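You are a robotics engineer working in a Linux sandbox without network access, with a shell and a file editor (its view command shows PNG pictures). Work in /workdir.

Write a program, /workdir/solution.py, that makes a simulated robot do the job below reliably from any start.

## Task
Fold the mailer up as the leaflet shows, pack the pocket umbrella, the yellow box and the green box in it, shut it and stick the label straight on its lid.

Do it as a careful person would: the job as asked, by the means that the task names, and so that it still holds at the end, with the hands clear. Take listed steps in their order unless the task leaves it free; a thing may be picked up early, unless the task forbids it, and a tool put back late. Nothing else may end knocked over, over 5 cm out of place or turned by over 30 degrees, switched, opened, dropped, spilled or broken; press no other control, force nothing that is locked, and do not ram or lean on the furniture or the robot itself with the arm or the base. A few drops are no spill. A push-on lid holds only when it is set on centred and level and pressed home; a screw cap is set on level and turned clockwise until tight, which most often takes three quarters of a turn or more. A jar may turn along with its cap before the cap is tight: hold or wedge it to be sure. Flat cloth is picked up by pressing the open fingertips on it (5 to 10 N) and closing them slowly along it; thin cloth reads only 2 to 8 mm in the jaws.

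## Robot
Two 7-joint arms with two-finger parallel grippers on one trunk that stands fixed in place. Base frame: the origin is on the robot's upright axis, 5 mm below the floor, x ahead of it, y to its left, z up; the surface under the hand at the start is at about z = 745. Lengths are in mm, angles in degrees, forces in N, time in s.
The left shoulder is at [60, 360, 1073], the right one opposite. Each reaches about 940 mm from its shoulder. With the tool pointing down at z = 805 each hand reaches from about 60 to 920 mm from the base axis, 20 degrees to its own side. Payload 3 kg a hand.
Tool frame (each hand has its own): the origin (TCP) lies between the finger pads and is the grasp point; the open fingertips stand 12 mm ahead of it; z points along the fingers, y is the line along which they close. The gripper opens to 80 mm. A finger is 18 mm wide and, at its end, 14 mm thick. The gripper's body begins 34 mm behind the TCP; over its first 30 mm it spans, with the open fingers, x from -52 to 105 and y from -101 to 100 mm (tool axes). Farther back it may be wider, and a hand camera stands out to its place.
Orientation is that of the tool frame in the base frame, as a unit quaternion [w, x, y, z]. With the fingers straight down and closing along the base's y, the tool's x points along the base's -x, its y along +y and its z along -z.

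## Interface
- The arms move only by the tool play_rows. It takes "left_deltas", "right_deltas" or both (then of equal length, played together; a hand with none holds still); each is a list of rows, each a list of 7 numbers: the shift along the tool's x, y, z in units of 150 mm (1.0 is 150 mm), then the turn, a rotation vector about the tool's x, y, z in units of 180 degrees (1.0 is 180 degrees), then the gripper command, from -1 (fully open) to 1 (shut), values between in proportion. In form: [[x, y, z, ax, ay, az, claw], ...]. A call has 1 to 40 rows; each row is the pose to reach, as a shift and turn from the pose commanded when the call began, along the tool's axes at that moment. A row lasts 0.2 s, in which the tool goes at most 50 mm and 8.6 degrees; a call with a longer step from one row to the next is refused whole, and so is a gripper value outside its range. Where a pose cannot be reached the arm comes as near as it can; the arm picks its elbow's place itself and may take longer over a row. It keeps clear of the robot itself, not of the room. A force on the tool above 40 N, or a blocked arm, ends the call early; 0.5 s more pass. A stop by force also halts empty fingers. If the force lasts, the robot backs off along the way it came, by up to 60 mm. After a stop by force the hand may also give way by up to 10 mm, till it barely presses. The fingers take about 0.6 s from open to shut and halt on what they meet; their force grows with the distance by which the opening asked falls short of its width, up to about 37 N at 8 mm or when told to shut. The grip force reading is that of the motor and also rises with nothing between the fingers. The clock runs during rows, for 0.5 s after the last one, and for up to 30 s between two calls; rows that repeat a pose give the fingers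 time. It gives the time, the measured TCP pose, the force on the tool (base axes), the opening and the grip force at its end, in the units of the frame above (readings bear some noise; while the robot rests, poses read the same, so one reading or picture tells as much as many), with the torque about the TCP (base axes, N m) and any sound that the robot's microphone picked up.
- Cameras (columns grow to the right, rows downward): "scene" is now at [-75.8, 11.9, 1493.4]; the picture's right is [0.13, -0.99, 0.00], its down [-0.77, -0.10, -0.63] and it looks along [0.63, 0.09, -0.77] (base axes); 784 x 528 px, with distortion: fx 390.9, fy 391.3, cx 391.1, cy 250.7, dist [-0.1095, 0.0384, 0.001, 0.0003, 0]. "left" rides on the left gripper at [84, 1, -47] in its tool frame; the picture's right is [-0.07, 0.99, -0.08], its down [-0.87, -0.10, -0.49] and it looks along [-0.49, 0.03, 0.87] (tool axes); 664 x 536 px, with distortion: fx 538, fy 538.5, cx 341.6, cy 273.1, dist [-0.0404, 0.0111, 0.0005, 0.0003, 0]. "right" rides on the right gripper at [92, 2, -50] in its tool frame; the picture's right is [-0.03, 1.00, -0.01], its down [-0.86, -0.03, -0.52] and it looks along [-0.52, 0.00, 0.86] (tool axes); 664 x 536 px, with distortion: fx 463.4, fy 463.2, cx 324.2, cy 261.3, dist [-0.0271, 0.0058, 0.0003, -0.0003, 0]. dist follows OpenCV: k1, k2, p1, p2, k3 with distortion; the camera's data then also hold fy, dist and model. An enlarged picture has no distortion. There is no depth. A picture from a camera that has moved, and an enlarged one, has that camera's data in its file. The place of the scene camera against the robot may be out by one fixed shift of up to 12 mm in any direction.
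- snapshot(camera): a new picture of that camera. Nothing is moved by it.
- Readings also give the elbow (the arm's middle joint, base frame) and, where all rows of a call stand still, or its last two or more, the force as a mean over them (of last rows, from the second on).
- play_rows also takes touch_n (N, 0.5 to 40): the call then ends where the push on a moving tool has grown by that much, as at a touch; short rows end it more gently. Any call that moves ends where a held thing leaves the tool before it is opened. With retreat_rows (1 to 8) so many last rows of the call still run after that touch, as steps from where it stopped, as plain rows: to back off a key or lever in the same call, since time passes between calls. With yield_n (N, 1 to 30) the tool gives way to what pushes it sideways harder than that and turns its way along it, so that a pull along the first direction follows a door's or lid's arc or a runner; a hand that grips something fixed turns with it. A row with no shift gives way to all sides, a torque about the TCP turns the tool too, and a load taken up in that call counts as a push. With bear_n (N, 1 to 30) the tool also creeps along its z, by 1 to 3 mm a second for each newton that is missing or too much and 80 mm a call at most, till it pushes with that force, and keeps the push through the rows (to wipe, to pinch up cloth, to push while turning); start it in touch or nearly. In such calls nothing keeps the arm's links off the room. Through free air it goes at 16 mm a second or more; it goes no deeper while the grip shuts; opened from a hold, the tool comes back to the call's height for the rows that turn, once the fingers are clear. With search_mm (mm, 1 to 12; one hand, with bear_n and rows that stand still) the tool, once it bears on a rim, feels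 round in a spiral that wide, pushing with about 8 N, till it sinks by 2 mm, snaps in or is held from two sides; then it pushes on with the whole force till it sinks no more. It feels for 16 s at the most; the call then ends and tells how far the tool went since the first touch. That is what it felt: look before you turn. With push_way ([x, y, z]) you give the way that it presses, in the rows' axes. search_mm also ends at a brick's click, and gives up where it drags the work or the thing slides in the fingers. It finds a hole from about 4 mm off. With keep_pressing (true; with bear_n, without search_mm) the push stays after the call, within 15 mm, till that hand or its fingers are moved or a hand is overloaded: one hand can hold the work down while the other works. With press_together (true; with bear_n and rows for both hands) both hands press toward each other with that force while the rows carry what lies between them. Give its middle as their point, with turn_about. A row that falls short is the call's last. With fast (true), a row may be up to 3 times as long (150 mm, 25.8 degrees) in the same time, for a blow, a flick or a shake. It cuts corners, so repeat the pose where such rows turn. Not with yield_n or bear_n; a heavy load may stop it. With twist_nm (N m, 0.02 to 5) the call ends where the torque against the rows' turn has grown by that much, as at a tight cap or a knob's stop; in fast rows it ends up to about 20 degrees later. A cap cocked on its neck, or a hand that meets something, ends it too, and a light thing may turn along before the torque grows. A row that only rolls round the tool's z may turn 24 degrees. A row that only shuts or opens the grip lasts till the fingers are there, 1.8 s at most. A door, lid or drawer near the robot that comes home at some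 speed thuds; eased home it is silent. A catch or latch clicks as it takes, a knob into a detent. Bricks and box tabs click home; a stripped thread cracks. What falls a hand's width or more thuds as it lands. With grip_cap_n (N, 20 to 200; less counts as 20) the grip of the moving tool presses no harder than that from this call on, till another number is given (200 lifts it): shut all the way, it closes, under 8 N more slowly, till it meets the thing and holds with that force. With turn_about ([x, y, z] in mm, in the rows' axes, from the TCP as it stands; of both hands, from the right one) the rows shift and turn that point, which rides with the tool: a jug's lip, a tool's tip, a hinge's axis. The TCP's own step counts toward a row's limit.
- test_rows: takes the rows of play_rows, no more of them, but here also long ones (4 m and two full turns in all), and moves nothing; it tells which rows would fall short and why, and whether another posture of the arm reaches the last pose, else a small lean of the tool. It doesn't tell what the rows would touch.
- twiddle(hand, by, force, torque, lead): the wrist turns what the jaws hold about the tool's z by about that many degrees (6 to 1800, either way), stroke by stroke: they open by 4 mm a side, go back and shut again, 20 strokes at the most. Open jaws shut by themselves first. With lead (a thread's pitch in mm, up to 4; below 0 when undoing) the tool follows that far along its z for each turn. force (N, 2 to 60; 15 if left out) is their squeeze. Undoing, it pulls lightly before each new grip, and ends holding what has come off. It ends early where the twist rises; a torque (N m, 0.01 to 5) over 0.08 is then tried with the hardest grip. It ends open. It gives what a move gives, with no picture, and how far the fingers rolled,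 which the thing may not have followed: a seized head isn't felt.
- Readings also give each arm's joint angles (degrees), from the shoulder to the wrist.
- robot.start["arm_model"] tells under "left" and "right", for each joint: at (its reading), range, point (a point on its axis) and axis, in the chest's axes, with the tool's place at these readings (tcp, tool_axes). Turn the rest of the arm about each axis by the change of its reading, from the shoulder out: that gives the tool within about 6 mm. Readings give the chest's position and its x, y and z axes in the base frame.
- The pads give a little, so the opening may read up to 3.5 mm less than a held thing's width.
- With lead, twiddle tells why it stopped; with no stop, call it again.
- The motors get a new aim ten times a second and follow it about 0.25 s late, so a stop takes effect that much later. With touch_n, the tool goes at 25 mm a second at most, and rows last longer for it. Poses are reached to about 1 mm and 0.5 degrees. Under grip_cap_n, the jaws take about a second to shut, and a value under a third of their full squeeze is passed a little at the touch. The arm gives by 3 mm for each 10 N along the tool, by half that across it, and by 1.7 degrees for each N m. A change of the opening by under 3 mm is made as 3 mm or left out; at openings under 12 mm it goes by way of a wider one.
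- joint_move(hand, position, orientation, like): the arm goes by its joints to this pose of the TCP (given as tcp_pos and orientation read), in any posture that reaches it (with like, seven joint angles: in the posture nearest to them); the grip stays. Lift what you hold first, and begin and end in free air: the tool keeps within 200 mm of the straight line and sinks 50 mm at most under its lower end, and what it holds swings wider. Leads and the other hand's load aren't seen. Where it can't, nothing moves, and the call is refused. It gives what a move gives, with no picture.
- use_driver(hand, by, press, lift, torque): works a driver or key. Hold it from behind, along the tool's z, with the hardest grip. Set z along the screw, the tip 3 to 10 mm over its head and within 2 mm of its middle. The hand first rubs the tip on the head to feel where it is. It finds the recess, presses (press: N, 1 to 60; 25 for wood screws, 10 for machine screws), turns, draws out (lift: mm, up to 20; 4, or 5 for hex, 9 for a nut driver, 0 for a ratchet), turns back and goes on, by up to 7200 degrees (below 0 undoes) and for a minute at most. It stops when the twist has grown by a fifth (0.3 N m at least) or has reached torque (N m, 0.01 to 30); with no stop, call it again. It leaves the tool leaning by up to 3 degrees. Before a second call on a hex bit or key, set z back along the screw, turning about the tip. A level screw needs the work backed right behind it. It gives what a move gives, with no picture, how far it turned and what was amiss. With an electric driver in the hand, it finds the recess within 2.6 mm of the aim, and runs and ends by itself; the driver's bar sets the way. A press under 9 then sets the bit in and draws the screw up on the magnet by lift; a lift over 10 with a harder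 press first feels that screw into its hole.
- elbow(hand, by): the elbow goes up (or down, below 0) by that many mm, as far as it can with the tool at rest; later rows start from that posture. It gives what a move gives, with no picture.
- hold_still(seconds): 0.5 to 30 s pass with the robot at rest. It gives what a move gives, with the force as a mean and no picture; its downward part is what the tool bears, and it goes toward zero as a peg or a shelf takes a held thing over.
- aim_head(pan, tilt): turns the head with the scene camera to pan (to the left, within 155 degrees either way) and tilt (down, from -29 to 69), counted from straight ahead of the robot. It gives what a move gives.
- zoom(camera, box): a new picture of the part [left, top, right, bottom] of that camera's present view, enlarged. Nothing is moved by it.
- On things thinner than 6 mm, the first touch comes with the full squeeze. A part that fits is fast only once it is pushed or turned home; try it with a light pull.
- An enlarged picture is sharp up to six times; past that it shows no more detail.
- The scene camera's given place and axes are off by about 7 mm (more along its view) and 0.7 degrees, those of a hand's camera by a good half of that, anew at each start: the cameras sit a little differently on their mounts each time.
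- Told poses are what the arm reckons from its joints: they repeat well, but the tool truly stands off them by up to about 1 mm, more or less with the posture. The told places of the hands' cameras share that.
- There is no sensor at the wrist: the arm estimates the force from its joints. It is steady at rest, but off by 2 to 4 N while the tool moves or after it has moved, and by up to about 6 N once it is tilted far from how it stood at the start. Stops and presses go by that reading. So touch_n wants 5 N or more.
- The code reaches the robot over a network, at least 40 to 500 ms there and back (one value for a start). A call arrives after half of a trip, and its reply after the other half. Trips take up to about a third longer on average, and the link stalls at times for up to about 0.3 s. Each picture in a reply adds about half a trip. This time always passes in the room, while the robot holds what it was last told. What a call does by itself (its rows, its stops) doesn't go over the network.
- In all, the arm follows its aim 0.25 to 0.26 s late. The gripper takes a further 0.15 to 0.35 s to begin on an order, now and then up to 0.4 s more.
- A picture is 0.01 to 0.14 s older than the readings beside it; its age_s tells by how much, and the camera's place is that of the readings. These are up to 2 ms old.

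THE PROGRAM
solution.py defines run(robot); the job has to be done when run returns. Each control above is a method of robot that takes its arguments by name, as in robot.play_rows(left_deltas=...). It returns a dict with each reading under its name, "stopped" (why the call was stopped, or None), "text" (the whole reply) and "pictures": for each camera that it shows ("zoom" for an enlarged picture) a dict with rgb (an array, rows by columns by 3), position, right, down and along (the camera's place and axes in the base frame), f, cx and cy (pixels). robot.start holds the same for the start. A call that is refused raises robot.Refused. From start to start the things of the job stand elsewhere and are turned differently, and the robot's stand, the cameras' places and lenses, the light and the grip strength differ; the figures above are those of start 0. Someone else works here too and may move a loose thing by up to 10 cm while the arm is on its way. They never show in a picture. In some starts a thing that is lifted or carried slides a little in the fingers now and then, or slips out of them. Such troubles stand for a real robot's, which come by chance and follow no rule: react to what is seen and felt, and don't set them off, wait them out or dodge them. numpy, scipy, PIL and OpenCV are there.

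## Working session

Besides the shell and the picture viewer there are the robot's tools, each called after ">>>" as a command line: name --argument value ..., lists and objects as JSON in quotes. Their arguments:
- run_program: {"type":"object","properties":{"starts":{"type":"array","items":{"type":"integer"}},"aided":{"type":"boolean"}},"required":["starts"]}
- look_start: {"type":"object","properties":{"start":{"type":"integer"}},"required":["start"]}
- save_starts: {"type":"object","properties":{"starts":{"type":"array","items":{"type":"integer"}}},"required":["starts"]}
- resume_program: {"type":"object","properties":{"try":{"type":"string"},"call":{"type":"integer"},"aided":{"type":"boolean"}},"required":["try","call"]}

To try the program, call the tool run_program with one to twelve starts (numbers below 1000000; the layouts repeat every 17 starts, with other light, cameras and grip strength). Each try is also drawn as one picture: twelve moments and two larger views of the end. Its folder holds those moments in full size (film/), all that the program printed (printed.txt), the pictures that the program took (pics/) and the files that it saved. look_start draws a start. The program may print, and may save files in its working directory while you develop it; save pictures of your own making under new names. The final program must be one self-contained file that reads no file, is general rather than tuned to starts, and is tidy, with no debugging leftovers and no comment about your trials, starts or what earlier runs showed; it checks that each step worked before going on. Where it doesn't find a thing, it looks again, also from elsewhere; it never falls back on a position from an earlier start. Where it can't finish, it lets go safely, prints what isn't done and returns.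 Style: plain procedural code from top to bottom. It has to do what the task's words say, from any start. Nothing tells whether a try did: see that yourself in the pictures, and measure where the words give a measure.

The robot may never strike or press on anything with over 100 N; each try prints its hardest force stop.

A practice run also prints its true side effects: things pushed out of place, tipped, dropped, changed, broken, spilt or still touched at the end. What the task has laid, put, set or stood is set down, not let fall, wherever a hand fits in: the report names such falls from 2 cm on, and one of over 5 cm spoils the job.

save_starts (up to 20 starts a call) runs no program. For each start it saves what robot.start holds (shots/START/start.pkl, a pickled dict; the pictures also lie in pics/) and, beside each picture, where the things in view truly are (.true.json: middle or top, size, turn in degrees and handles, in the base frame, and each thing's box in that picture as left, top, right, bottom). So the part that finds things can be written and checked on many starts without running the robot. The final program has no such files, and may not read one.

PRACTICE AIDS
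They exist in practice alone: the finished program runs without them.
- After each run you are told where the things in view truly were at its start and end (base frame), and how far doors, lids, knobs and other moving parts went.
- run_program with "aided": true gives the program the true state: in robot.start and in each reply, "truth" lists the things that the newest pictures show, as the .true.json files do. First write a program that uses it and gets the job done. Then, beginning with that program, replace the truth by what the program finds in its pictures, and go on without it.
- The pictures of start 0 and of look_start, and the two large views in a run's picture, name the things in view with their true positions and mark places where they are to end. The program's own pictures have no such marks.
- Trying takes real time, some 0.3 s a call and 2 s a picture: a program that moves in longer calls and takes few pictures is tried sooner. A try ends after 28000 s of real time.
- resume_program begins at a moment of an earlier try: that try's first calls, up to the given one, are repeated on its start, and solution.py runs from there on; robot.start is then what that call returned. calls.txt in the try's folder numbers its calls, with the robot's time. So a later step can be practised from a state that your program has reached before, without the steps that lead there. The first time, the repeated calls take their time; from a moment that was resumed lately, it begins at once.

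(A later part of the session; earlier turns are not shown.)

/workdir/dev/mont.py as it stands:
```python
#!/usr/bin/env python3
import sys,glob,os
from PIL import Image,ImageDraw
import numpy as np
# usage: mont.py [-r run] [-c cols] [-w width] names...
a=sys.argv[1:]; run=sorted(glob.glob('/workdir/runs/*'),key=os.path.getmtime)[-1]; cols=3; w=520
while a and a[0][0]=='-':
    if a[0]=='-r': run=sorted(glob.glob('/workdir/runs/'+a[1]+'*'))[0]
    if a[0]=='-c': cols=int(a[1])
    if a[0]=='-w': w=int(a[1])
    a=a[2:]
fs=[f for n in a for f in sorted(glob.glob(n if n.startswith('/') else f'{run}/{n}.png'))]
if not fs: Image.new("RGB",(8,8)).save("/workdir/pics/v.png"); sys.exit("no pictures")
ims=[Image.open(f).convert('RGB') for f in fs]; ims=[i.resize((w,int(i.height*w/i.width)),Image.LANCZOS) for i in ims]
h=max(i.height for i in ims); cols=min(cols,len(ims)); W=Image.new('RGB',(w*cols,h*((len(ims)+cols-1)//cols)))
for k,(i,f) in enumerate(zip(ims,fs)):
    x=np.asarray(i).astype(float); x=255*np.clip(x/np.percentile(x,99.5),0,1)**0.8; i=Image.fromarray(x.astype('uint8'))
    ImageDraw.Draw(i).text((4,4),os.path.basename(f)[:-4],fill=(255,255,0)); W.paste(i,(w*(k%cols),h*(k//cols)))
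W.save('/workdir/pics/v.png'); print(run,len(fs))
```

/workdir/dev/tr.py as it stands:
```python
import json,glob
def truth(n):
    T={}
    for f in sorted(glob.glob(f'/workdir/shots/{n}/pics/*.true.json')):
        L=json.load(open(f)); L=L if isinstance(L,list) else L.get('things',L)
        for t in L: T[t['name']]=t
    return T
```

```bash
cd /workdir && cat src/50_fold*
```

```text
# ---------------------------------------------------------------- folding the tray

CLEAR = 10


def at(hand, u, v, w, camera=270, out=0, rear=0):
    """A tool pose on the hand's own side of the mailer, given as for the right side."""
    side = SIDE[hand]
    return state["box"] @ pose([side * u, v, w], leaning(270 + side * (camera - 270), side * out, rear))


def ready(hand, camera, path=None):
    """Brings a hand beside the mailer, its arm in a known posture, and on along a path through free air."""
    swing(hand, at(hand, 250, -30, 160, camera))
    swivelled = abs(reading(hand, "joint angles")[2]) > 12
    if path:
        glide(hand, path)
        if swivelled:
            log('swivel', hand, reading(hand, "joint angles"))
            raise_elbow(hand)


def stroke(hand, keys):
    """Waypoints from rows of u, v, w, camera, out, rear, opening."""
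    return [(at(hand, *key[:6]), key[6]) for key in keys]


def rolled(angle):
    """The bottom panel turned up about the back crease."""
    return about([0, HALF_DEPTH, 1.5], -X, angle)


def on_front_wall(front, roll=0):
    """The right hand's first pinch on the front wall, in the mailer's frame."""
    return rolled(roll) @ about([0, -HALF_DEPTH, 1.5], -X, front) @ pose([75, -HALF_DEPTH - 44, 1.5], axes(Y, X))


def under_edge(roll, steep, depth, opening):
    """The right hand's lower finger as a ramp, reaching by a depth under the blank's front edge."""
    edge = carry(rolled(roll), [75, -119, 0])
    return state["box"] @ tip(rot(-X, steep) @ axes(Y, X), edge, opening / 2, 0, 12 - depth), opening


def raise_walls():
    """Lifts the blank by its front edge and rolls it over the back crease, then turns the front wall up."""
    box = state["box"]
    ramp = [(0, 74, 14, 80), (2, 70, 15, 80), (5, 62, 16, 80), (10, 53, 18, 80), (15, 53, 18, 60)]
    under = [under_edge(*key) for key in ramp + [(roll, min(36 + roll, 60), 18, 40) for roll in range(20, 56, 5)]]
    before = pose(-11 * box[:3, 1]) @ under[0][0]
    holding = [box @ tip(leaning(270, 0, 22), [-45, 102, w], 0, -8) for w in (120, 20, -2)]
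    swing("right", up(before, 90), -90)
    glide("left", [(holding[0], 80), holding[1]])
    move("left", holding[2], 4)
    bear("left", 14)
    glide("right", (up(before, 25), 80))
    move("right", [before] + under[:4], 5, 3)
    see('ramp', box)
    move("right", under[4:], 10)
    move("right", (box @ on_front_wall(0, 60), 10), 6)
    pinch("right", "front wall")
    move("right", [box @ on_front_wall(0, angle) for angle in (65, 70, 75)], 15)
    glide("left", [back(aim("left"), 50), at("left", 230, 120, 130, 270, 15, 20), at("left", 300, 60, 150, 240, 25)])
    near, far = np.clip(430 - box[0, 3], [-130, 0], [0, 90])
    # The front wall gives while the blank hangs from it, and straightens once the back crease rests on the table.
    hanging = [box @ pose([0, near + (roll - 73) / 4, CLEAR + 5]) @ on_front_wall(12, roll) for roll in range(73, 116, 6)]
    move("right", hanging + [box @ pose([0, near + 16, CLEAR]) @ on_front_wall(0, 127)], 15)
    check_pinch()
    move("right", [box @ pose([0, np.interp(roll, [-35, 55, 127], [far, 0, near + 16]), CLEAR + np.clip(roll / 12, 0, 5)])
                   @ on_front_wall(max(55 - roll, 0), max(roll, 0)) for roll in range(120, -36, -5)], 20)
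    check_pinch()
    state["box"] = box @ pose(far * Y)


def pinch(hand, panel):
    if not 1 < jaws(hand, 0, grip_cap_n=200) < 6:
        raise Trouble(f"the {panel} is not in the {hand} hand")


def set_down(hand, grasp):
    """Lowers the mailer by touch, since it may have slid in the fingers."""
    go({hand: grasp}, 3, 1, touch_n=8)
    log('insp down', gap(measured(hand), grasp))


def slide_to(hand, place):
    """Draws the mailer over the table by the wall that the hand holds."""
    grasp = inv(state["box"]) @ aim(hand)
    move(hand, [between(state["box"], place, part) @ grasp for part in (0.25, 0.5, 0.75, 1)], 15, 3)
    state["box"] = place
    raise_elbow(hand)


BACK_EAR = [(150, 66, 26, 180, 42, 5, 80), (153, 56, 28, 180, 42, 5, 64), (154, 30, 41, 183, 39, 1, 59),
            (141, 14, 48, 187, 37, -4, 55), (119, 9, 52, 190, 34, -8, 50), (108, 23, 52, 218, 30, -7, 36),
            (91, 44, 48, 245, 25, -6, 22), (77, 58, 42, 265, 22, -5, 14)]
FRONT_EAR = [(140, -128, 0), (146, -94, 0), (137, -71, 0), (113, -57, 5), (91, -57, 12), (77, -64, 16), (67, -75, 18)]


def fold_ears(hand):
    sweep = stroke(hand, BACK_EAR)
    ready(hand, 220, [(at(hand, 215, 66, 110, 180, 42, 5), 80), at(hand, 180, 66, 50, 180, 42, 5)])
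    move(hand, sweep[:1], 12)
    move(hand, sweep[1:5], 10)
    move(hand, sweep[5:], 10)
    glide(hand, stroke(hand, [(88, 30, 75, 265, 24, -5, 14), (120, 0, 115, 280, 22, 0, 14),
                              (140, -128, 100, 350, 5, 0, 60)]))
    move(hand, [at(hand, u, v, 44, 350, lean) for u, v, lean in FRONT_EAR], 12)
    glide(hand, [at(hand, 80, -62, 100, 350, 20), at(hand, 150, -62, 130, 330, 8)])


def tip_up(holder, edge, folds):
    """Tips the mailer up about the edge on which the holder's side rests. Tells whether its other end really rose."""
    side = SIDE[holder]
    tipped = state["box"] @ about([side * edge, 0, 0], side * Y, np.degrees(48 / (edge + 225)))
    go({holder: tipped @ inv(state["box"]) @ aim(holder)}, 10, 2)
    view = look_at(carry(tipped, [0, 30, 80]), 260)
    seen = fit_mailer([view], tipped, [5, 0, 5, 5, 4, 0], folds, list(WALLS_UP), (25, 14, 8, 4))[0]
    rise = carry(inv(state["box"]) @ seen, [-225 * side, -15, 0])[2]
    keep('tipped', [view]); log('insp tipped', round(rise), TRUTH['mailer']['tilt'] if TRUTH else '')
    return rise > 32


def outer_finger(hand, u, w, lean, opening):
    """The waypoint that puts the front edge of the outer finger's pad at (u, w)."""
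    half = opening / 2
    return at(hand, u - half * cos(lean) + 12 * sin(lean), -15, w + half * sin(lean) + 12 * cos(lean), 270, lean), opening


def inner_finger(hand, u, w, lean, opening, thickness=0):
    """The waypoint that puts a front edge of the inner finger at (u, w)."""
    span = opening + thickness
    return outer_finger(hand, u + span * cos(lean), w - span * sin(lean), lean, opening)


def on_door(angle, radius):
    return HALF_WIDTH + radius * cos(angle) + 1.5 * sin(angle), 1.5 + radius * sin(angle) - 1.5 * cos(angle)


def lift_door(hand, edge, folds):
    """Gets a finger under a side's end while the mailer is tipped, and bends that side up."""
    holder = OTHER[hand]
    level = aim(holder)
    ready(hand, 270, [outer_finger(hand, 255, 90, 45, 80), outer_finger(hand, 250, 60, 45, 80)])
    move(hand, outer_finger(hand, 250, 20, 45, 80), 10)
    if not tip_up(holder, edge, folds):
        set_down(holder, level)
        glide(hand, outer_finger(hand, 255, 90, 45, 80))
        return
    move(hand, outer_finger(hand, 208, 20, 45, 80), 10)
    set_down(holder, level)
    move(hand, [outer_finger(hand, *on_door(angle, 104), 45, 80) for angle in range(15, 81, 8)], 12)
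    glide(hand, [outer_finger(hand, *on_door(angle, radius), 45, 80) for angle, radius in ((60, 104), (40, 104), (15, 150))])


def crease_door(hand, edge, folds):
    """Creases a side's outer wall, so that it stands off the table."""
    door = hand + " outer wall"
    for attempt in range(3):
        lift_door(hand, edge, folds)
        if inspect({**folds, door: 25}, ["back wall", door])[door] > 15:
            return
    raise Trouble(f"the {door} could not be lifted")


def take_front_wall(hand, lean):
    grasp = at(hand, 75, -HALF_DEPTH - 1.5, 45.5 + lean / 6, 360, lean, -2)
    ready(hand, 360, [(back(grasp, 80), 24), back(grasp, 40)])
    move(hand, grasp, 12)
    pinch(hand, "front wall")


def leave_front_wall(hand):
    go({hand: measured(hand)})
    jaws(hand, 24)
    glide(hand, [back(aim(hand), 70), at(hand, 230, -50, 140, 330, 20)])


def hold_ears(hand):
    """Drags the back ear forward with the palm till it lies on both ears, which keeps the two walls up."""
    press = [back(at(hand, u, v, w, 375, -0.26 * lean, 0.97 * lean), -34) for u, v, w, lean in
             ((123, -2, 77, 0), (123, -2, 65, 1.5), (122.5, -19, 61.5, 1.5), (122, -30, 58, 1.5),
              (121, -40, 55, 1.7), (120, -52, 53.5, 1.8), (120, -61, 53.5, 1.8), (119, -61, 49, 2.5))]
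    glide(hand, [(up(press[0], 70), 0), press[0]], 15)
    move(hand, press, 4)
    see('straddle', state["box"])


def stand_walls():
    folds = {**EARS_IN, "right outer wall": 25}
    for attempt in range(3):
        ready("left", 360)
        inspect(folds, ["back wall"])
        hold_ears("left")
        if inspect({**folds, "back wall": 85}, ["back wall"], 0)["back wall"] > 85 - 2 * attempt:
            return
        glide("left", up(aim("left"), 90), 15)
    raise Trouble("the back wall does not stay up")


def on_top(angle, radius):
    return HALF_WIDTH - radius * sin(angle) + 1.5 * cos(angle), 1.5 + WALL + radius * cos(angle) + 1.5 * sin(angle)


def roll_side(hand):
    """Raises the outer wall and rolls the inner wall over the ears, between the open fingers."""
    ready(hand, 270, [inner_finger(hand, 230, w, 30, 16, 12) for w in (130, 65)])
    raising = [(*on_door(angle, np.interp(angle, [40, 80], [112, 82])), np.clip(angle, 30, 45), min(angle, 46))
               for angle in (16, *range(30, 91, 10))]
    move(hand, [inner_finger(hand, *key, 12) for key in [(230, 32, 30, 16)] + raising], 10)
    move(hand, [inner_finger(hand, *on_top(angle, 25), 45, 46, 12) for angle in (15, 30, 45)]
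         + [inner_finger(hand, *on_top(angle, 18), 45, 46) for angle in (60, 72)], 4)
    see('roll')
    move(hand, [inner_finger(hand, 71, 68, 40, 46), inner_finger(hand, 60, 52, 25, 52), inner_finger(hand, 60, 34, 10, 48),
                inner_finger(hand, 68, 22, -3, 40)], 5, 3)
    see('roll')
    move(hand, [inner_finger(hand, 80, 23, 1, 27), inner_finger(hand, 85, 23, 2, 27)], 3, 2)
    see('roll')


def lock_side(hand):
    """Squeezes the rolled wall, and presses it down with the palm, till its tabs click."""
    clicks = state["clicks"]
    for attempt in range(2):
        jaws(hand, 0, grip_cap_n=20)
        see('shut', state["box"])
        for lean in (5, -3, 6, -4, 7, -4):
            if reading(hand, "grip_width") < 11:
                break
            go({hand: at(hand, 99.5, -15, 33, 270, lean)}, 2, 2)
            see('rock', state["box"])
        go({hand: [at(hand, 99.5, -15, 30), at(hand, 99.5, -15, 19)]}, 2, 2)
        see('lock', state["box"])
        go({hand: at(hand, 99.5, -15, 28)}, 3)
        jaws(hand, 14)
        go({hand: at(hand, 99.5, -15, 17)}, 2)
        see('lock', state["box"])
        go({hand: at(hand, 99.5, -15, 30)}, 5)
        if state["clicks"] > clicks:
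            break
    else:
        raise Trouble("the tabs did not click")
    jaws(hand, 30)
    glide(hand, [at(hand, 99, -15, 100), at(hand, 200, -30, 150, 290, 20)])


def hand_over(hand, lean):
    take_front_wall(hand, lean)
    leave_front_wall(OTHER[hand])


def fold_all_ears():
    slide_to("right", state["places"]["folding"])
    set_down("right", up(aim("right"), -CLEAR))
    inspect(WALLS_UP, ["back wall"])
    fold_ears("left")
    hand_over("left", 32)
    fold_ears("right")
    see('ears', state["box"])


def fold_right_side():
    crease_door("right", 225, EARS_IN)
    hand_over("right", 6)
    stand_walls()
    leave_front_wall("right")
    keep('upright', [look_at(carry(state["box"], [0, 30, 80]), 260)])
    roll_side("right")
    lock_side("right")
    glide("left", [up(aim("left"), 70), at("left", 200, -40, 140, 290, 20)])


def fold_left_side():
    take_front_wall("right", 40)
    grasp = aim("right")
    crease_door("left", HALF_WIDTH, RIGHT_SIDE_UP)
    if gap(aim("right"), grasp)[0] > 3:
        jaws("right", 12)
        move("right", grasp, 3)
        pinch("right", "front wall")
    roll_side("left")
    lock_side("left")
    slide_to("right", state["places"]["packing"])
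    leave_front_wall("right")
    state["folded"] = True
```

```bash
cd /workdir && python3 dev/mont.py -c 3 -w 500 $PWD/runs/147_start243/pics/{203,207,210,214,217,220}_zoom.png; cat src/22_mailer*; grep -n "def inspect" -A40 src/40_start*
```

```text
/workdir/runs/147_start247 6


# ---------------------------------------------------------------- seeing the mailer
# The mailer's frame: u to the right, v toward the lid, w up, from the table under the bottom panel's middle.

CARD, HALF_DEPTH, HALF_WIDTH, WALL, LID, WING_HINGE = 3.0, 61.6, 103.3, 58.0, 119.4, 91.7
BLANK_MIDDLE = np.array([0, 45, 0])


def rectangle(left, right, near, far):
    return np.array([(left, near), (right, near), (right, far), (left, far)], float)


def list_panels():
    """Each panel's parent, a point and the axis of its crease, and its outline in the flat blank."""
    flap = [(87.5, 239), (87.5, 269.5), (84.5, 280.5), (76.5, 288), (66, 291)]
    ear = [(100, 65), (157.7, 65), (157.7, 101.5), (133, 115.5), (100, 117.5)]
    wing = [(92, 123), (100, 123), (111, 128.5), (119, 136), (126.5, 146), (134.5, 159), (141, 172), (141, 215), (92, 233)]
    panels = {"bottom": ("table", (0, 0), X, rectangle(-HALF_WIDTH, HALF_WIDTH, -HALF_DEPTH, HALF_DEPTH)),
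              "front wall": ("bottom", (0, -HALF_DEPTH), -X, rectangle(-100, 100, -119.8, -HALF_DEPTH)),
              "back wall": ("bottom", (0, HALF_DEPTH), X, rectangle(-100, 100, HALF_DEPTH, 119.6)),
              "lid": ("back wall", (0, 119.6), X, rectangle(-93, 93, 119.6, 239)),
              "flap": ("lid", (0, 239), X, np.array(flap + [(-u, v) for u, v in flap[::-1]]))}
    for hand, side in SIDE.items():
        for name, parent, crease, outline in (
                ("front ear", "front wall", 100, [(u, -v) for u, v in ear[::-1]]), ("back ear", "back wall", 100, ear),
                ("wing", "lid", WING_HINGE, wing),
                ("outer wall", "bottom", HALF_WIDTH, rectangle(HALF_WIDTH, 161.5, -63.3, 63.3)),
                ("wall top", hand + " outer wall", 161.3, rectangle(161.3, 168, -59.5, 59.5)),
                ("inner wall", hand + " wall top", 168, [(168, -59.5), (224.5, -56.3), (224.5, 56.3), (168, 59.5)])):
            panels[f"{hand} {name}"] = parent, (side * crease, 0), -side * Y, (np.array(outline) * [side, 1])[::side]
    return panels


PANELS = list_panels()
WALLS_UP = {"front wall": 87, "back wall": 48}
EARS_IN = {**WALLS_UP, **{name: 81 for name in PANELS if "ear" in name}}
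TRAY = {name: 90 if name.startswith(HANDS) else 88 for name in PANELS if "wall" in name or "ear" in name}
RIGHT_SIDE_UP = {**EARS_IN, **{name: angle for name, angle in TRAY.items() if "left" not in name}}
SHUT = {**TRAY, "lid": 92, "flap": 90, "left wing": 90, "right wing": 90}
RIMS = {name: along_outline(panel[3], 5, 1.5) for name, panel in PANELS.items()}


def panel_frames(frame, folds):
    """The frames of the panels' middle planes."""
    frames = {"table": frame @ pose(CARD / 2 * Z)}
    for name, (parent, crease, axis, _) in PANELS.items():
        frames[name] = frames[parent] @ about([*crease, 0], axis, folds[name]) if name in folds else frames[parent]
    return frames


def rims(view, frames):
    """Points on all panels' edges, and the directions in which the camera sees past them."""
    points = np.vstack([carry(frames[name], rim[0]) for name, rim in RIMS.items()])
    normals = np.vstack([rim[1] @ frames[name][:3, :3].T for name, rim in RIMS.items()])
    faces = np.vstack([np.tile(frames[name][:3, 2], (len(rim[0]), 1)) for name, rim in RIMS.items()])
    outward = np.cross(np.cross(faces, normals), points - view["pose"][:3, 3])
    outward *= (np.copysign(1, np.sum(outward * normals, 1)) / norm(outward, axis=1))[:, None]
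    return points + faces * np.copysign(CARD / 2, np.sum(outward * faces, 1))[:, None], outward


def on_silhouette(view, frames):
    covered = np.zeros(view["tone"].shape[:2], np.uint8)
    for name, (*_, outline) in PANELS.items():
        corners = project(view, carry(frames[name], np.c_[outline, np.zeros(len(outline))]))
        cv2.fillPoly(covered, [np.round(corners).astype(np.int32)], 1)
    points, outward = rims(view, frames)
    hidden, seen = sample(view, covered, points + outward * [[[4]], [[7]]])
    return seen.all(0) & ~hidden.any(0)


def mailer_edges(view, frames, reach):
    """Which rim points show against the background, at which pixels, and how many should."""
    expected = np.flatnonzero(on_silhouette(view, frames))
    if len(expected) < 10:
        raise Trouble("the mailer is out of view")
    points, outward = rims(view, frames)
    pixels, falls = find_edges(view, warmth(view), points[expected], outward[expected], reach)
    return expected[falls > 0.04], pixels[falls > 0.04], len(expected)


def rim_misfit(view, frames, edges):
    points, outward = rims(view, frames)
    return misfit(view, points[edges[0]], outward[edges[0]], edges[1])


def fit_mailer(views, frame, freedom, folds={}, loose=(), reaches=(14, 8, 4, 3)):
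    """Fits the mailer's pose, within a freedom in mm and degrees, and its loose folds.

    Also gives the share of the silhouette that then fits."""
    def unpack(numbers):
        return frame @ nudge(numbers[:6] * freedom), {**folds, **{name: folds.get(name, 0) + 20 * change
                                                                  for name, change in zip(loose, numbers[6:])}}

    def errors(numbers):
        frames = panel_frames(*unpack(numbers))
        return np.concatenate([rim_misfit(view, frames, found) for view, found in zip(views, edges)])

    numbers = np.zeros(6 + len(loose))
    for reach in reaches:
        edges = [mailer_edges(view, panel_frames(*unpack(numbers)), reach) for view in views]
        numbers = least_squares(lambda trial: np.r_[errors(trial), trial], numbers, loss="cauchy", f_scale=reach / 4,
                                max_nfev=15).x
    return *unpack(numbers), np.sum(abs(errors(numbers)) < 1.5) / sum(found[2] for found in edges)


def from_above(view, image, frame, xs, ys):
    return sample(view, image, carry(frame, np.stack(np.broadcast_arrays(xs[:, None], ys, 0), -1)))


def search_blank(view, height):
    """The flat blank's rough pose: where its outline agrees best with the picture's edges."""
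    xs, ys = np.arange(100, 1100, 4.0), np.arange(-700, 700, 4.0)
    image, seen = from_above(view, warmth(view), pose(height * Z), xs, ys)
    slope = np.stack(np.gradient(blurred(image, 1.2)), -1) * seen[..., None]
    slope /= np.hypot(norm(slope, axis=2), 0.02)[..., None]
    found = []
    for turn in range(0, 360, 4):
        shape = np.zeros((135, 135), np.float32)
        for *_, outline in PANELS.values():
            cells = (outline - BLANK_MIDDLE[:2]) @ rot(Z, turn)[:2, :2].T / 4 + 67
            cv2.fillPoly(shape, [np.round(cells[:, ::-1]).astype(np.int32)], 1)
        _, score, _, (column, row) = cv2.minMaxLoc(cv2.matchTemplate(slope, np.stack(np.gradient(shape), -1), cv2.TM_CCORR))
        found.append((score, xs[row + 67], ys[column + 67], height, turn))
    return flat_pose(*max(found)[1:]) @ pose(-BLANK_MIDDLE)


def fit_cameras(views, frame, height_doubt):
    """Fits the cameras' mounts and the flat blank's pose to several views of it."""
    singly = [fit_mailer([view], frame, [15, 15, 15, 1, 1, 3], reaches=(25, 14, 8, 4))[0] for view in views]
    edges = [mailer_edges(view, panel_frames(blank, {}), 3) for view, blank in zip(views, singly)]
    doubt = {"scene": [10, 10, 14, 0.7, 0.7, 0.7], "left": [4, 4, 4, 0.4, 0.4, 0.4], "right": [4, 4, 4, 0.4, 0.4, 0.4]}

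    def unpack(numbers):
        mounts = {camera: nudge(part * doubt[camera]) for camera, part in zip(doubt, numbers[4:].reshape(3, 6))}
        return frame @ flat_pose(*numbers[:4] * [30, 30, height_doubt, 3]), mounts

    def errors(numbers):
        blank, mounts = unpack(numbers)
        frames = panel_frames(blank, {})
        return np.concatenate([rim_misfit(dict(view, pose=view["told"] @ mounts[view["camera"]]), frames, found)
                               for view, found in zip(views, edges)] + [numbers / 4] * 64)

    frame, state["mount"] = unpack(least_squares(errors, np.zeros(22), loss="soft_l1", max_nfev=30).x)
    return frame
```

View /workdir/pics/v.png

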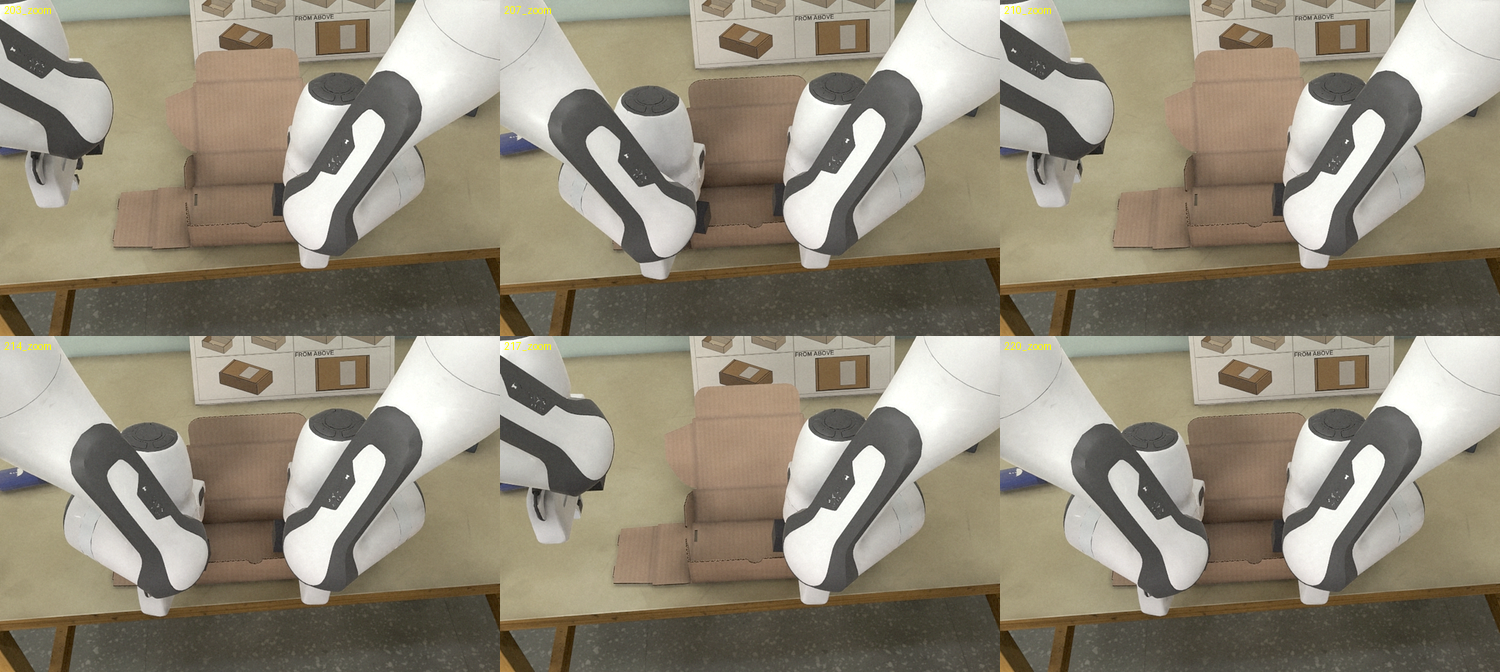

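```bash
cd /workdir && cat src/20_camera* src/30_survey*; cat dev/off.py; grep -n "warmth" src/*
```

```text
# ---------------------------------------------------------------- pictures

def view_of(picture, camera):
    """A picture with its camera's pose, corrected as far as the camera is calibrated."""
    told = pose(picture["position"], axes(picture["along"], np.array(picture["right"], float)))
    distortion = picture.get("dist")
    return {"camera": camera, "told": told, "pose": told @ state["mount"][camera],
            "focal": np.array([picture["f"], picture.get("fy") or picture["f"]]),
            "centre": np.array([picture["cx"], picture["cy"]]),
            "distortion": np.zeros(5) if distortion is None else np.array(distortion, float),
            "tone": np.log(picture["rgb"].astype(np.float32) + 6)}


def look(camera):
    return view_of(state["robot"].snapshot(camera=camera)["pictures"][camera], camera)


def look_at(place, radius):
    """An enlarged picture of the scene camera."""
    whole = dict(state["scene"], pose=state["scene"]["told"] @ state["mount"]["scene"])
    size = np.array(whole["tone"].shape[1::-1])
    half = np.minimum(whole["focal"] * radius / carry(inv(whole["pose"]), place)[2] * [1.2, 1], size / 2 - 1)
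    middle = np.clip(project(whole, place), half, size - 1 - half)
    box = [int(edge) for edge in np.r_[middle - half, middle + half]]
    return view_of(state["robot"].zoom(camera="scene", box=box)["pictures"]["zoom"], "scene")


def project(view, points):
    local = carry(inv(view["pose"]), points)
    x, y = np.moveaxis(np.clip(local[..., :2] / np.maximum(local[..., 2:], 1), -2, 2), -1, 0)
    k1, k2, p1, p2, k3 = view["distortion"]
    square = np.minimum(x * x + y * y, 2.5)
    radial = 1 + square * (k1 + square * (k2 + square * k3))
    bent = [x * radial + 2 * p1 * x * y + p2 * (square + 2 * x * x), y * radial + 2 * p2 * x * y + p1 * (square + 2 * y * y)]
    return np.stack(bent, -1) * view["focal"] + view["centre"]


def on_level(view, pixels, height):
    """Where the pixels' rays meet a level plane."""
    flat = (np.reshape(pixels, (-1, 1, 2)) - view["centre"]) / view["focal"]
    flat = cv2.undistortPoints(flat, np.eye(3), view["distortion"])[:, 0]
    rays = np.c_[flat, np.ones(len(flat))] @ view["pose"][:3, :3].T
    eye = view["pose"][:3, 3]
    return eye + rays * (height - eye[2]) / np.minimum(rays[:, 2:], -0.01)


def in_picture(view, pixels, border=2):
    return np.all((pixels >= border) & (pixels < np.array(view["tone"].shape[1::-1]) - 1 - border), -1)


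def sample(view, image, points):
    """The image's values at a grid of points in space, and whether the picture holds them."""
    pixels = project(view, points).astype(np.float32)
    return cv2.remap(image, pixels, None, cv2.INTER_LINEAR, borderMode=cv2.BORDER_REPLICATE), in_picture(view, pixels)


def blurred(image, width):
    return cv2.GaussianBlur(image, (0, 0), width)


def warmth(view):
    """High on cardboard, low on the table, whatever the light."""
    return blurred(view["tone"] @ np.float32([0.7, 0.3, -1]), 0.8)


def brightness(view):
    return blurred(view["tone"].mean(2), 0.6)


def flat_pose(x, y, z, turn):
    return pose([x, y, z], rot(Z, turn))


def flat_numbers(frame):
    return np.r_[frame[:3, 3], heading(frame[:3, 0])]


def nudge(numbers):
    """A small motion: a shift and a rotation vector in degrees."""
    return pose(numbers[:3], Rotation.from_rotvec(np.radians(numbers[3:])).as_matrix())


def along_outline(corners, spacing, margin=0):
    """Points on an anticlockwise outline, and its outward normals there."""
    corners = np.c_[corners, np.zeros(len(corners))]
    points, normals = [], []
    for first, second in zip(corners, np.roll(corners, -1, 0)):
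        length = norm(second - first)
        count = int(round((length - 2 * margin) / spacing))
        for index in range(count):
            points.append(first + unit(second - first) * (length / 2 + spacing * (index - (count - 1) / 2)))
            normals.append(np.cross(unit(second - first), Z))
    return np.array(points), np.array(normals)


def find_edges(view, image, points, normals, reach):
    """Where the image falls most steeply along each normal: the pixels, and the size of each fall."""
    scale = np.median(norm(project(view, points + normals) - project(view, points), axis=1))
    count = int(2 * reach * scale) + 6
    offsets = np.arange(-count, count + 1) / (2 * scale)
    lines = points[:, None] + offsets[:, None] * normals[:, None]
    aside = np.cross(normals, unit(view["pose"][:3, 3] - points.mean(0)))[:, None] / scale
    values = np.mean([sample(view, image, lines + step * aside)[0] for step in (-2, -1, 0, 1, 2)], 0)
    falls = -gaussian_filter1d(values, 2, axis=1, order=1)[:, 4:-4] * 7
    rows, best = np.arange(len(points)), falls[:, 1:-1].argmax(1) + 1
    before, peak, after = (falls[rows, best + step] for step in (-1, 0, 1))
    shift = np.clip((after - before) / np.maximum(4 * peak - 2 * before - 2 * after, 1e-9), -1, 1)
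    pixels = project(view, points + normals * (offsets[best + 4] + shift / (2 * scale))[:, None])
    return pixels, peak * (peak > np.maximum(before, after)) * in_picture(view, pixels, 4)


def misfit(view, points, normals, pixels):
    """How far the pixels lie beyond the points along their normals, in mm."""
    start = project(view, points)
    outward = project(view, points + normals) - start
    return np.sum((pixels - start) * outward, 1) / np.maximum(np.sum(outward ** 2, 1), 1e-6)


# ---------------------------------------------------------------- looking round

def withdraw(*hands):
    """Takes hands up and out of the scene camera's view, into an easy posture."""
    for hand in hands:
        rise = state["table"][2, 3] + 200 - aim(hand)[2, 3]
        if rise > 0:
            outward, lack = crowding(hand, aim(hand))
            go({hand: pose(rise * Z + min(lack, rise) * outward) @ aim(hand)}, 40)
    for hand in hands:
        rest = pose([390, -440 * SIDE[hand], 1090], leaning(180 + 90 * SIDE[hand]))
        if any(gap(aim(hand), rest) > 5):
            swing(hand, rest)


def let_go():
    """Sets down what the hands carry, opens them and takes them clear."""
    for hand in HANDS:
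        width = reading(hand, "grip_width")
        settle(hand)
        if state["opening"][hand] == 0 and width > 20:
            go({hand: up(aim(hand), state["table"][2, 3] + 16 - aim(hand)[2, 3])}, 4, touch_n=8)
        jaws(hand, min(width + 15, 80))
        go({hand: back(aim(hand), 70)}, 15)
    withdraw(*HANDS)


def feel(hand, goal, force=6):
    """Goes down slowly till the fingers touch, and tells how far above the goal that was."""
    if not go({hand: up(goal, -25)}, 2, touch_n=force):
        raise Trouble(f"the {hand} hand felt nothing under it")
    return measured(hand)[2, 3] - goal[2, 3]


def find_blank():
    """Finds the flat blank anywhere on the table."""
    state["scene"] = look("scene")
    rough = search_blank(state["scene"], state["table"][2, 3])
    height_doubt = 0 if "tint" in state else 20
    return fit_mailer([look_at(carry(rough, BLANK_MIDDLE), 270)], rough, [20, 20, height_doubt, 0, 0, 5])[::2]


def calibrate():
    """Finds the blank and the table, and calibrates the cameras on the blank from several sides."""
    for head in (None, (0, 55), (20, 45), (-20, 45)):
        if head:
            state["robot"].aim_head(pan=head[0], tilt=head[1])
        blank, share = find_blank()
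        if share > 0.45:
            break
    else:
        raise Trouble("the flat mailer was not found")
    middle = carry(blank, BLANK_MIDDLE)
    views, heights = [look_at(middle, 270)], []
    for hand, side in SIDE.items():
        for camera in 180 + side * np.array([120, 30, -60]):
            glide(hand, (pose(middle + [100 * cos(camera) - 40, 100 * sin(camera) - 60 * side, 280], leaning(camera)), 80))
            views.append(look(hand))
        blank = fit_cameras(views, blank, 15)
        spot = tip(leaning(180 + 45 * side), carry(blank, BLANK_MIDDLE) + [40, -40 * side, CARD])
        glide(hand, (up(spot, 28), 0))
        heights.append(blank[2, 3] + feel(hand, spot))
        withdraw(hand)
    blank[2, 3] = np.mean(heights)
    state["box"] = fit_cameras(views, blank, 0)
    views = {camera: look(camera) for camera in state["mount"]}
    state["table"] = find_table(views["scene"], carry(state["box"], BLANK_MIDDLE))
    state["tint"] = {camera: table_tint(view) for camera, view in views.items()}


def nearest_hand(place):
    return "left" if place[1, 3] > state["box"][1, 3] else "right"


def find(name, hands=HANDS):
    """Finds a thing on the table with the scene camera or, failing that, with the hands' cameras."""
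    found = fit_thing([look("scene")], name)
    if found:
        found = fit_thing([look_at(found[0][:3, 3] + 15 * Z, 130)], name, found[0][:3, 3])
    for aside in (None, 400, 200):
        for hand in hands:
            if not found:
                withdraw(hand)
                if aside:
                    glide(hand, state["table"] @ pose([300, -aside * SIDE[hand], 340], leaning(0)))
                found = fit_thing([look(hand)], name) or fit_thing([look("scene")], name)
                withdraw(hand)
    if not found:
        raise Trouble(f"the {name} was not found")
    state["things"][name] = found
    return found


def inspect(folds, loose, slip=10):
    """Measures loose folds while a hand holds the front wall, and how far the mailer has slipped along that wall."""
    view = look_at(carry(state["box"], [0, 30, 80]), 260)
    frame, folds, share = fit_mailer([view], state["box"], np.array([1, 1, 0, 0, 0, 0.3]) * slip, folds, loose)
    keep('inspect', [view]); log('insp', round(share, 2), flat_numbers(inv(state["box"]) @ frame)[[0, 1, 3]], flat_numbers(inv(true_box()) @ frame)[[0, 1, 3]] if TRUTH else '', [round(folds[name]) for name in loose])
    if share > 0.35:
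        state["box"] = state["box"] @ pose((inv(state["box"]) @ frame)[0, 3] * X)
    return folds


def locate_mailer(folds, loose=()):
    """Measures where the folded mailer stands. Gives the angles of its folds and the items that show in it."""
    view = look_at(carry(state["box"], [0, 30, 80]), 210)
    frame, folds, share = fit_mailer([view], state["box"], [15, 15, 0, 0, 0, 5], folds, loose, (25, 14, 8, 4, 3))
    keep('locate', [view])
    if share < 0.3:
        raise Trouble("the mailer does not look as it should")
    state["box"] = frame
    check_box("locate", share, {name: folds[name] for name in loose})
    return folds, contents(view)
# load src for offline use, with geo as G
import sys,glob; sys.path.insert(0,'/workdir/dev')
import geo as G
for f in sorted(glob.glob('/workdir/src/*.py')): exec(open(f).read())
def check(hand,path,q=None):
    out=G.follow(hand,[p[0] if isinstance(p,tuple) else p for p in path],q); sh=np.array([60,-360*SIDE[hand],1073])
    d=[norm(G.fk(hand,q)[1][4]-sh) for q,e in out]
    return f"err {max(e for q,e in out):.0f} margin {min(G.margin(hand,q) for q,e in out):.0f} wrist {min(d):.0f}-{max(d):.0f} q0 {out[0][0]} q1 {out[-1][0]}"
import pickle,time,os
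from tr import truth
from PIL import Image
state['mount']={c:np.eye(4) for c in('scene','left','right')}
NS=sorted(int(d) for d in os.listdir('/workdir/shots'))
def shot(n): s=pickle.load(open(f'/workdir/shots/{n}/start.pkl','rb')); return {c:view_of(p,c) for c,p in s['pictures'].items()}
_T={}
def layout(n):
    if n%17 not in _T:
        _T[n%17]={}
        for m in NS:
            if m%17==n%17: _T[n%17].update(truth(m))
    return _T[n%17]
def tpose(t): return flat_pose(*t['centre'][:2],t['foot_top_z'][0],t['yaw'])
def rgb(view):
    x=np.exp(view['tone'])-6; return np.ascontiguousarray((255*np.clip(x/np.percentile(x,99),0,1)**.8).astype('u1'))
def tiles(ims,cols=4,w=400):
    ims=[cv2.resize(i,(w,int(i.shape[0]*w/i.shape[1])),interpolation=cv2.INTER_AREA) for i in ims]; h=max(i.shape[0] for i in ims)
    G.show([np.pad(i,((0,h-i.shape[0]),(0,0),(0,0))) for i in ims],cols)
np.set_printoptions(precision=1,suppress=True,linewidth=200)
def runs(p): return sorted(glob.glob(f'/workdir/runs/{p}*'))
def kept(d,name):
    v,r,T=pickle.load(open(f'{d}/{name}.view','rb')); v['tone']=np.log(v['tone'].astype('f4')+6); v['T']=T; v['r']=r; return v
src/20_camera.py:63:def warmth(view):
src/22_mailer.py:78:    pixels, falls = find_edges(view, warmth(view), points[expected], outward[expected], reach)
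src/22_mailer.py:114:    image, seen = from_above(view, warmth(view), pose(height * Z), xs, ys)
```

```bash
cd /workdir && cat dev/dbg.py; cat dev/mk; cat dev/final; ls dev dev/exp* 2>/dev/null | head -80; cat src/90_job*
```

```text
# ======== debug
import pickle, sys
from PIL import Image
LOG=open('log.txt','w')
def log(*a): LOG.write(' '.join(map(str,a))+'\n'); LOG.flush()
np.set_printoptions(precision=1,suppress=True,linewidth=200)
TRUTH={}; DBG={'n':0,'verbose':True,'k':0}
class Spy:
    def __init__(s,r): s.r=r; s.start=r.start; s.Refused=r.Refused
    def __getattr__(s,n):
        def f(**k):
            DBG['n']+=1; r=getattr(s.r,n)(**k); note(r)
            if n in('play_rows','joint_move'): DBG['text']=r['text']
            return r
        return f
def note(r):
    for t in r.get('truth') or []: TRUTH[t['name']]=t
_begin=begin
def begin(robot):
    _begin(Spy(robot)); note(robot.start)
    for h in HANDS:
        if reading(h,'finger_force')>8: state['opening'][h]=0
_go=go; RANGE=np.array(pickle.load(open('/workdir/shots/0/start.pkl','rb'))['arm_model']['right']['range'])
def go(paths,*a,**k):
    goal={h:(p[-1] if isinstance(p,list) else p) for h,p in paths.items()}; goal={h:(g[0] if isinstance(g,tuple) else g) for h,g in goal.items()}
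    s=_go(paths,*a,**k); r=state['readings']; f=sys._getframe(1)
    while f.f_code.co_name in('move','glide','jaws','both'): f=f.f_back
    extra=[l[-170:] for l in DBG['text'].split('\n') if not l.startswith(('heard: click','time_s','left_','right_','left joints','right joints','chest','head','stop'))]
    for h in paths:
        q=reading(h,'joint angles'); m=np.minimum(q-RANGE[:,0],RANGE[:,1]-q)
        if m.min()<4 and DBG.get('lim')!=(f.f_code.co_name,h,m.argmin()): DBG['lim']=(f.f_code.co_name,h,m.argmin()); LOG.write(f"<{DBG['n']} {f.f_code.co_name} {h[0]}j{m.argmin()+1}={q[m.argmin()]:.0f}> ")
    if (DBG['verbose'] and f.f_code.co_name not in('bear',)) or extra or (s and 'touch_n' not in k):
        log(f" #{DBG['n']} {f.f_code.co_name}",*[f"{h[0]} e{gap(measured(h),goal[h])} F{np.round(reading(h,'wrist_force')).astype(int)} g{r[h+'_grip_width']}"+(str(reading(h,'joint angles').astype(int)) if s or DBG.get('q') else '') for h in paths],(s or '').replace('the force on the tool passed its limit','force')[:50],extra or '')
    return s
def _proj(c,P):
    P=np.asarray(P,float)-c['position']; z=P@c['along']; x=P@c['right']/z; y=P@c['down']/z
    if c.get('dist') is not None:
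        k1,k2,p1,p2,k3=c['dist']; r2=x*x+y*y; g=1+r2*(k1+r2*(k2+r2*k3)); x,y=x*g,y*g
    return np.array([c['cx']+c['f']*x,c['cy']+c['f']*y])
SHORT={'front wall':'f','back wall':'b','lid':'lid','tuck flap':'flap','front ear':'fe','back ear':'be','outer wall':'H1','wall top':'H2','inner wall':'H3','lid wing':'w'}
def short(n):
    n=n[7:]
    for s in('left ','right '):
        if n.startswith(s): return SHORT.get(n[len(s):],n)+s[0].upper()
    return SHORT.get(n,n)
def see(name,M=None,half=230,cam='scene'):
    R=state['robot']; M=state['box'] if M is None else M
    if name in DBG.get('skip',()): return
    if cam=='scene':
        if 'scene' not in DBG: DBG['scene']=R.snapshot(camera='scene')['pictures']['scene']
        c=DBG['scene']; P=M[:3,3]+[0,0,60]; p=_proj(c,P); w=half*c['f']/((P-c['position'])@c['along'])
        r=R.zoom(camera='scene',box=[int(b) for b in(max(0,p[0]-w),max(0,p[1]-w*.67),min(783,p[0]+w),min(527,p[1]+w*.67))])
    else: r=R.snapshot(camera=cam)
    c=list(r['pictures'].values())[0]; DBG['k']+=1; name='%02d%s'%(DBG['k'],name); T=r.get('truth') or []
    log(f"#{DBG['n']} pic",name,' '.join(f"{short(t['name'])}={t['now']:.1f}" for t in sorted(T,key=lambda t:t['name']) if 'now' in t and abs(t['now'])>1.5 and not(DBG.get('late') and 88<t['now']<91 and short(t['name'])[:2] not in('li','fl','wL','wR'))),*[('at',flat_numbers(inv(state['box'])@true_box())[[0,1,3]].round().astype(int).tolist(),t['tilt']) for t in T if t['name']=='mailer'])
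    DBG['k']-=1; keep(name[2:],[view_of(c,cam)])
def true_box():
    t=TRUTH['mailer']; return pose([*t['centre'][:2],t['foot_top_z'][0]],rot(Z,t['yaw']))
def ang(n): return TRUTH['mailer '+n]['now']
# ======== experiment
def guard(f):
    def run(robot):
        try: f(robot)
        except Exception as e:
            import traceback; log('EXC',repr(e)[:300],[(t.name,t.lineno) for t in traceback.extract_tb(e.__traceback__)[1:]]); see('exc',state['box'],400)
    return run
def angles(name,M):
    R=state['robot']; T={}
    for cam in('left','right','scene'):
        for t in R.snapshot(camera=cam).get('truth') or []: T[t['name']]=t
    log(f"#{DBG['n']} ang",name,' '.join(f"{short(n)}={t['now']:.1f}" for n,t in sorted(T.items()) if 'now' in t and abs(t['now'])>1.5 and not(DBG.get('late') and 88<t['now']<91 and short(t['name'])[:2] not in('li','fl','wL','wR'))),[(t['centre'],t['yaw'],t['tilt']) for t in T.values() if t['name']=='mailer'])
def true_item(name):
    t=TRUTH[name]; return pose([*t['centre'][:2],t['foot_top_z'][0]],rot(Z,t['yaw'])),np.array(t['size'])
def items():
    if not TRUTH: return
    M=true_box()
    log('  items',*[f"{n[:6]} {carry(inv(M),TRUTH[n]['centre'])} y{wrap(TRUTH[n]['yaw']-TRUTH['mailer']['yaw'],180):.0f} t{TRUTH[n]['tilt']}" for n in('pocket umbrella','yellow box','green box')])
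def keep(name,views):
    DBG['k']+=1
    for i,view in enumerate(views):
        v=dict(view); v['tone']=np.round(np.exp(v['tone'])-6).astype('u1'); v['state']={k:x for k,x in state.items() if k not in('robot','scene')}
        pickle.dump((v,state['readings'],dict(TRUTH)),open('%02d%s%d.view'%(DBG['k'],name,i),'wb')); Image.fromarray(v['tone']).save('%02d%s%d.png'%(DBG['k'],name,i))
def check_item(name,views):
    if name in TRUTH:
        p,s=state['things'][name]; P,S=true_item(name); e=(p-P)[:2,3]; t=wrap(heading(p[:3,0])-heading(P[:3,0]),180)
        if norm(e)>(8 if name[0]=='p' else 5) or abs(t)>4 or max(abs(s-S))>8.5: keep(name[:5],views); log(f"#{DBG['n']}",name[:6],'err',e,round(t,1),s-S)
def check_box(name,share=0,folds={}):
    if name=='locate' and not DBG.get('loc') and share>.55 and (not TRUTH or max(abs(flat_numbers(inv(true_box())@state['box'])))<3): return
    log(f"#{DBG['n']}",name,flat_numbers(state['box']).round()[[0,1,3]],round(share,2),'err',flat_numbers(inv(true_box())@state['box']) if TRUTH else '',*[f"{k}={v:.0f}/{TRUTH.get('mailer '+k.replace('wing','lid wing').replace('flap','tuck flap'),{}).get('now')}" for k,v in folds.items()])
def check_label(L=None,share=0):
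    t=TRUTH.get('label'); T=flat_pose(*t['centre'],t['yaw']) if t else None
    log(f"#{DBG['n']} label",*(['on box',flat_numbers(inv(true_box())@T),t['tilt'],t['foot_top_z']] if t else []),*([round(share,2),'err',flat_numbers(inv(T if t else state['box'])@L)] if L is not None else []))
def dump(name):
    LOG.write(f"[{DBG['n']} {name}] "); LOG.flush(); pickle.dump({k:x for k,x in state.items() if k not in('robot','readings')},open(name+'.state','wb'))
def restore(run,name):
    import glob; s=pickle.load(open(glob.glob(f'/workdir/runs/{run}*/{name}.state')[0],'rb')); state.update(s)
def steps(*fs):
    for f in fs: f(); dump(f.__name__)
def brief(name,cams=('scene',),want=None):
    T={}
    for cam in cams:
        for t in state['robot'].snapshot(camera=cam).get('truth') or []: T[t['name']]=t
    d={short(n):t['now'] for n,t in sorted(T.items()) if 'now' in t}
    if 'mailer lid' in T and 'b' not in d:
        p=carry(inv(true_box()),T['mailer lid']['centre']); d['b']=np.degrees(np.arctan2(p[2]-1.5,p[1]-61.6))-T['mailer lid']['now']/2
    log(f"#{DBG['n']}",name,' '.join(f"{k}={v:.1f}" for k,v in d.items() if (k in want.split() if want else abs(v)>1.5)),*[h[0]+str(np.round(reading(h,'wrist_force')@state['box'][:3,:3]).astype(int)) for h in HANDS],flat_numbers(inv(state['box'])@true_box())[[0,1,3]].round().astype(int))
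ALL='survey clear_room turn_blank raise_walls fold_all_ears fold_right_side fold_left_side pack shut lay_label press_label'.split()
def resume(robot,run,name,**k):
    begin(robot); a=state['aim'],state['opening']; restore(run,name); DBG.update(verbose=False,late=1); DBG.update(k); DBG['n']+=1
    if max(gap(aim(h),a[0][h])[0] for h in HANDS)>12: state['aim'],state['opening']=a
def rest(name,last=None): steps(*[globals()[n] for n in ALL[ALL.index(name)+1:ALL.index(last)+1 if last else None]])
def print(*a): log('PRINT',*[str(x)[:110] for x in a])
def check_pinch(h='right'):
    T={t['name']:t for t in state['robot'].snapshot(camera=h).get('truth') or []}
    if 'mailer front wall' in T: log('insp pinch',carry(inv(measured(h)),T['mailer front wall']['centre']),reading(h,'wrist_force'),reading(h,'grip_width'),[round(T[n]['now']) for n in('mailer front wall','mailer back wall') if n in T])
def adopt(folds={}):
    state['scene']=look('scene'); T=state['box']=true_box(); v=look_at(carry(T,[0,30,80]),260)
    F,_,s=fit_mailer([v],T,[15,15,0,0,0,3],folds,(),(25,14,8,4)); state['mount']['scene']=inv(v['told'])@T@inv(F)@v['told']
#!/bin/bash
cd /workdir; cat src/*.py dev/dbg.py dev/$1.py > solution.py; echo "run=guard(run)" >> solution.py; python3 -m py_compile solution.py
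#!/usr/bin/env python3
import glob,re
t=''.join(open(f).read() for f in sorted(glob.glob('/workdir/src/*.py')))
t=''.join(l for l in t.splitlines(True) if not re.match(r'\s*(see|log|keep|items|check_pinch|check_item|check_box|check_label|brief)\(|\s*state\["debug"\]',l))
t=re.sub(r'\n( +)else:\n(?!\1 )','\n',t)
open('/workdir/solution.py','w').write(t); compile(t,'solution.py','exec')
dev:
avg.npy
bak
be-1.npz
be1.npz
dbg.py
dry.py
e1.py
e10.py
e11.py
e12.py
e13.py
e14.py
e15.py
e16.py
e17.py
e18.py
e19.py
e2.py
e20.py
e21.py
e22.py
e23.py
e24.py
e25.py
e26.py
e27.py
e28.py
e29.py
e3.py
e30.py
e31.py
e32.py
e33.py
e34.py
e35.py
e36.py
e37.py
e4.py
e5.py
e6.py
e7.py
e8.py
e9.py
ed.py
ends.py
final
geo.py
lay.py
lg
lib0.py
log.txt
mk
mont.py
o1
o2
off.py
rect.py
sim.py
sm
t1.py
t10.py
t11.py
t12.py
t13.py
t14.py
t15.py
t16.py
t17.py
t18.py
t19.py
t2.py
t20.py
t21.py
t22.py
t23.py
t24.py
t25.py
t26.py


# ---------------------------------------------------------------- the job

def survey():
    withdraw(*HANDS)
    calibrate()
    check_box("cal")
    for name in SIZES:
        find(name)
    feeder = state["things"]["label feeder"]
    state["label"] = label_on_feeder([look_at(feeder[0][:3, 3] + 60 * Z, 130)], feeder)[0]
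    plan_work()


def run(robot):
    steps = [(survey, "find the things"), (clear_room, "make room"), (turn_blank, "turn the blank"),
             (raise_walls, "raise the front and back walls"), (fold_all_ears, "fold the ears in"),
             (fold_right_side, "fold the right side"), (fold_left_side, "fold the left side"),
             (pack, "pack the items"), (shut, "shut the lid"),
             (lay_label, "lay the label on the lid"), (press_label, "press the label on")]
    begin(robot)
    for index, (step, _) in enumerate(steps):
        try:
            step()
        except (Trouble, robot.Refused) as trouble:
            print(f"Stopped: {trouble}. Not done: {', '.join(name for _, name in steps[index:])}.")
            with suppress(Trouble):
                let_go()
            return
    print("The mailer is folded, packed, shut and labelled.")
```

```bash
cd /workdir && cat dev/e28.py; cat dev/sm; dev/mk e28
```

```text
def run(robot):
    begin(robot); DBG.update(verbose=False,late=1,skip=('ramp','slid','ears','roll','rock','shut','lock','wing','umb','box','door','fork','tuck','press','lower','straddle'))
    steps(*[globals()[n] for n in ALL])
#!/bin/bash
T=90 W=400 /workdir/dev/lg $1 | sed -E 's/\[[0-9]+ (survey|clear_room|turn_blank|raise_walls|fold_all_ears|fold_right_side|fold_left_side|pack|shut|lay_label)\] //g; s/\/workdir\/runs\///' | grep -v "^insp\|^held\|blank \[\|cal \|^swivel\|locate .* 0.5[0-9] err" | awk '/label on box/{l=$0;next} /press_label/{print l}1' | cut -c1-200; date
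```

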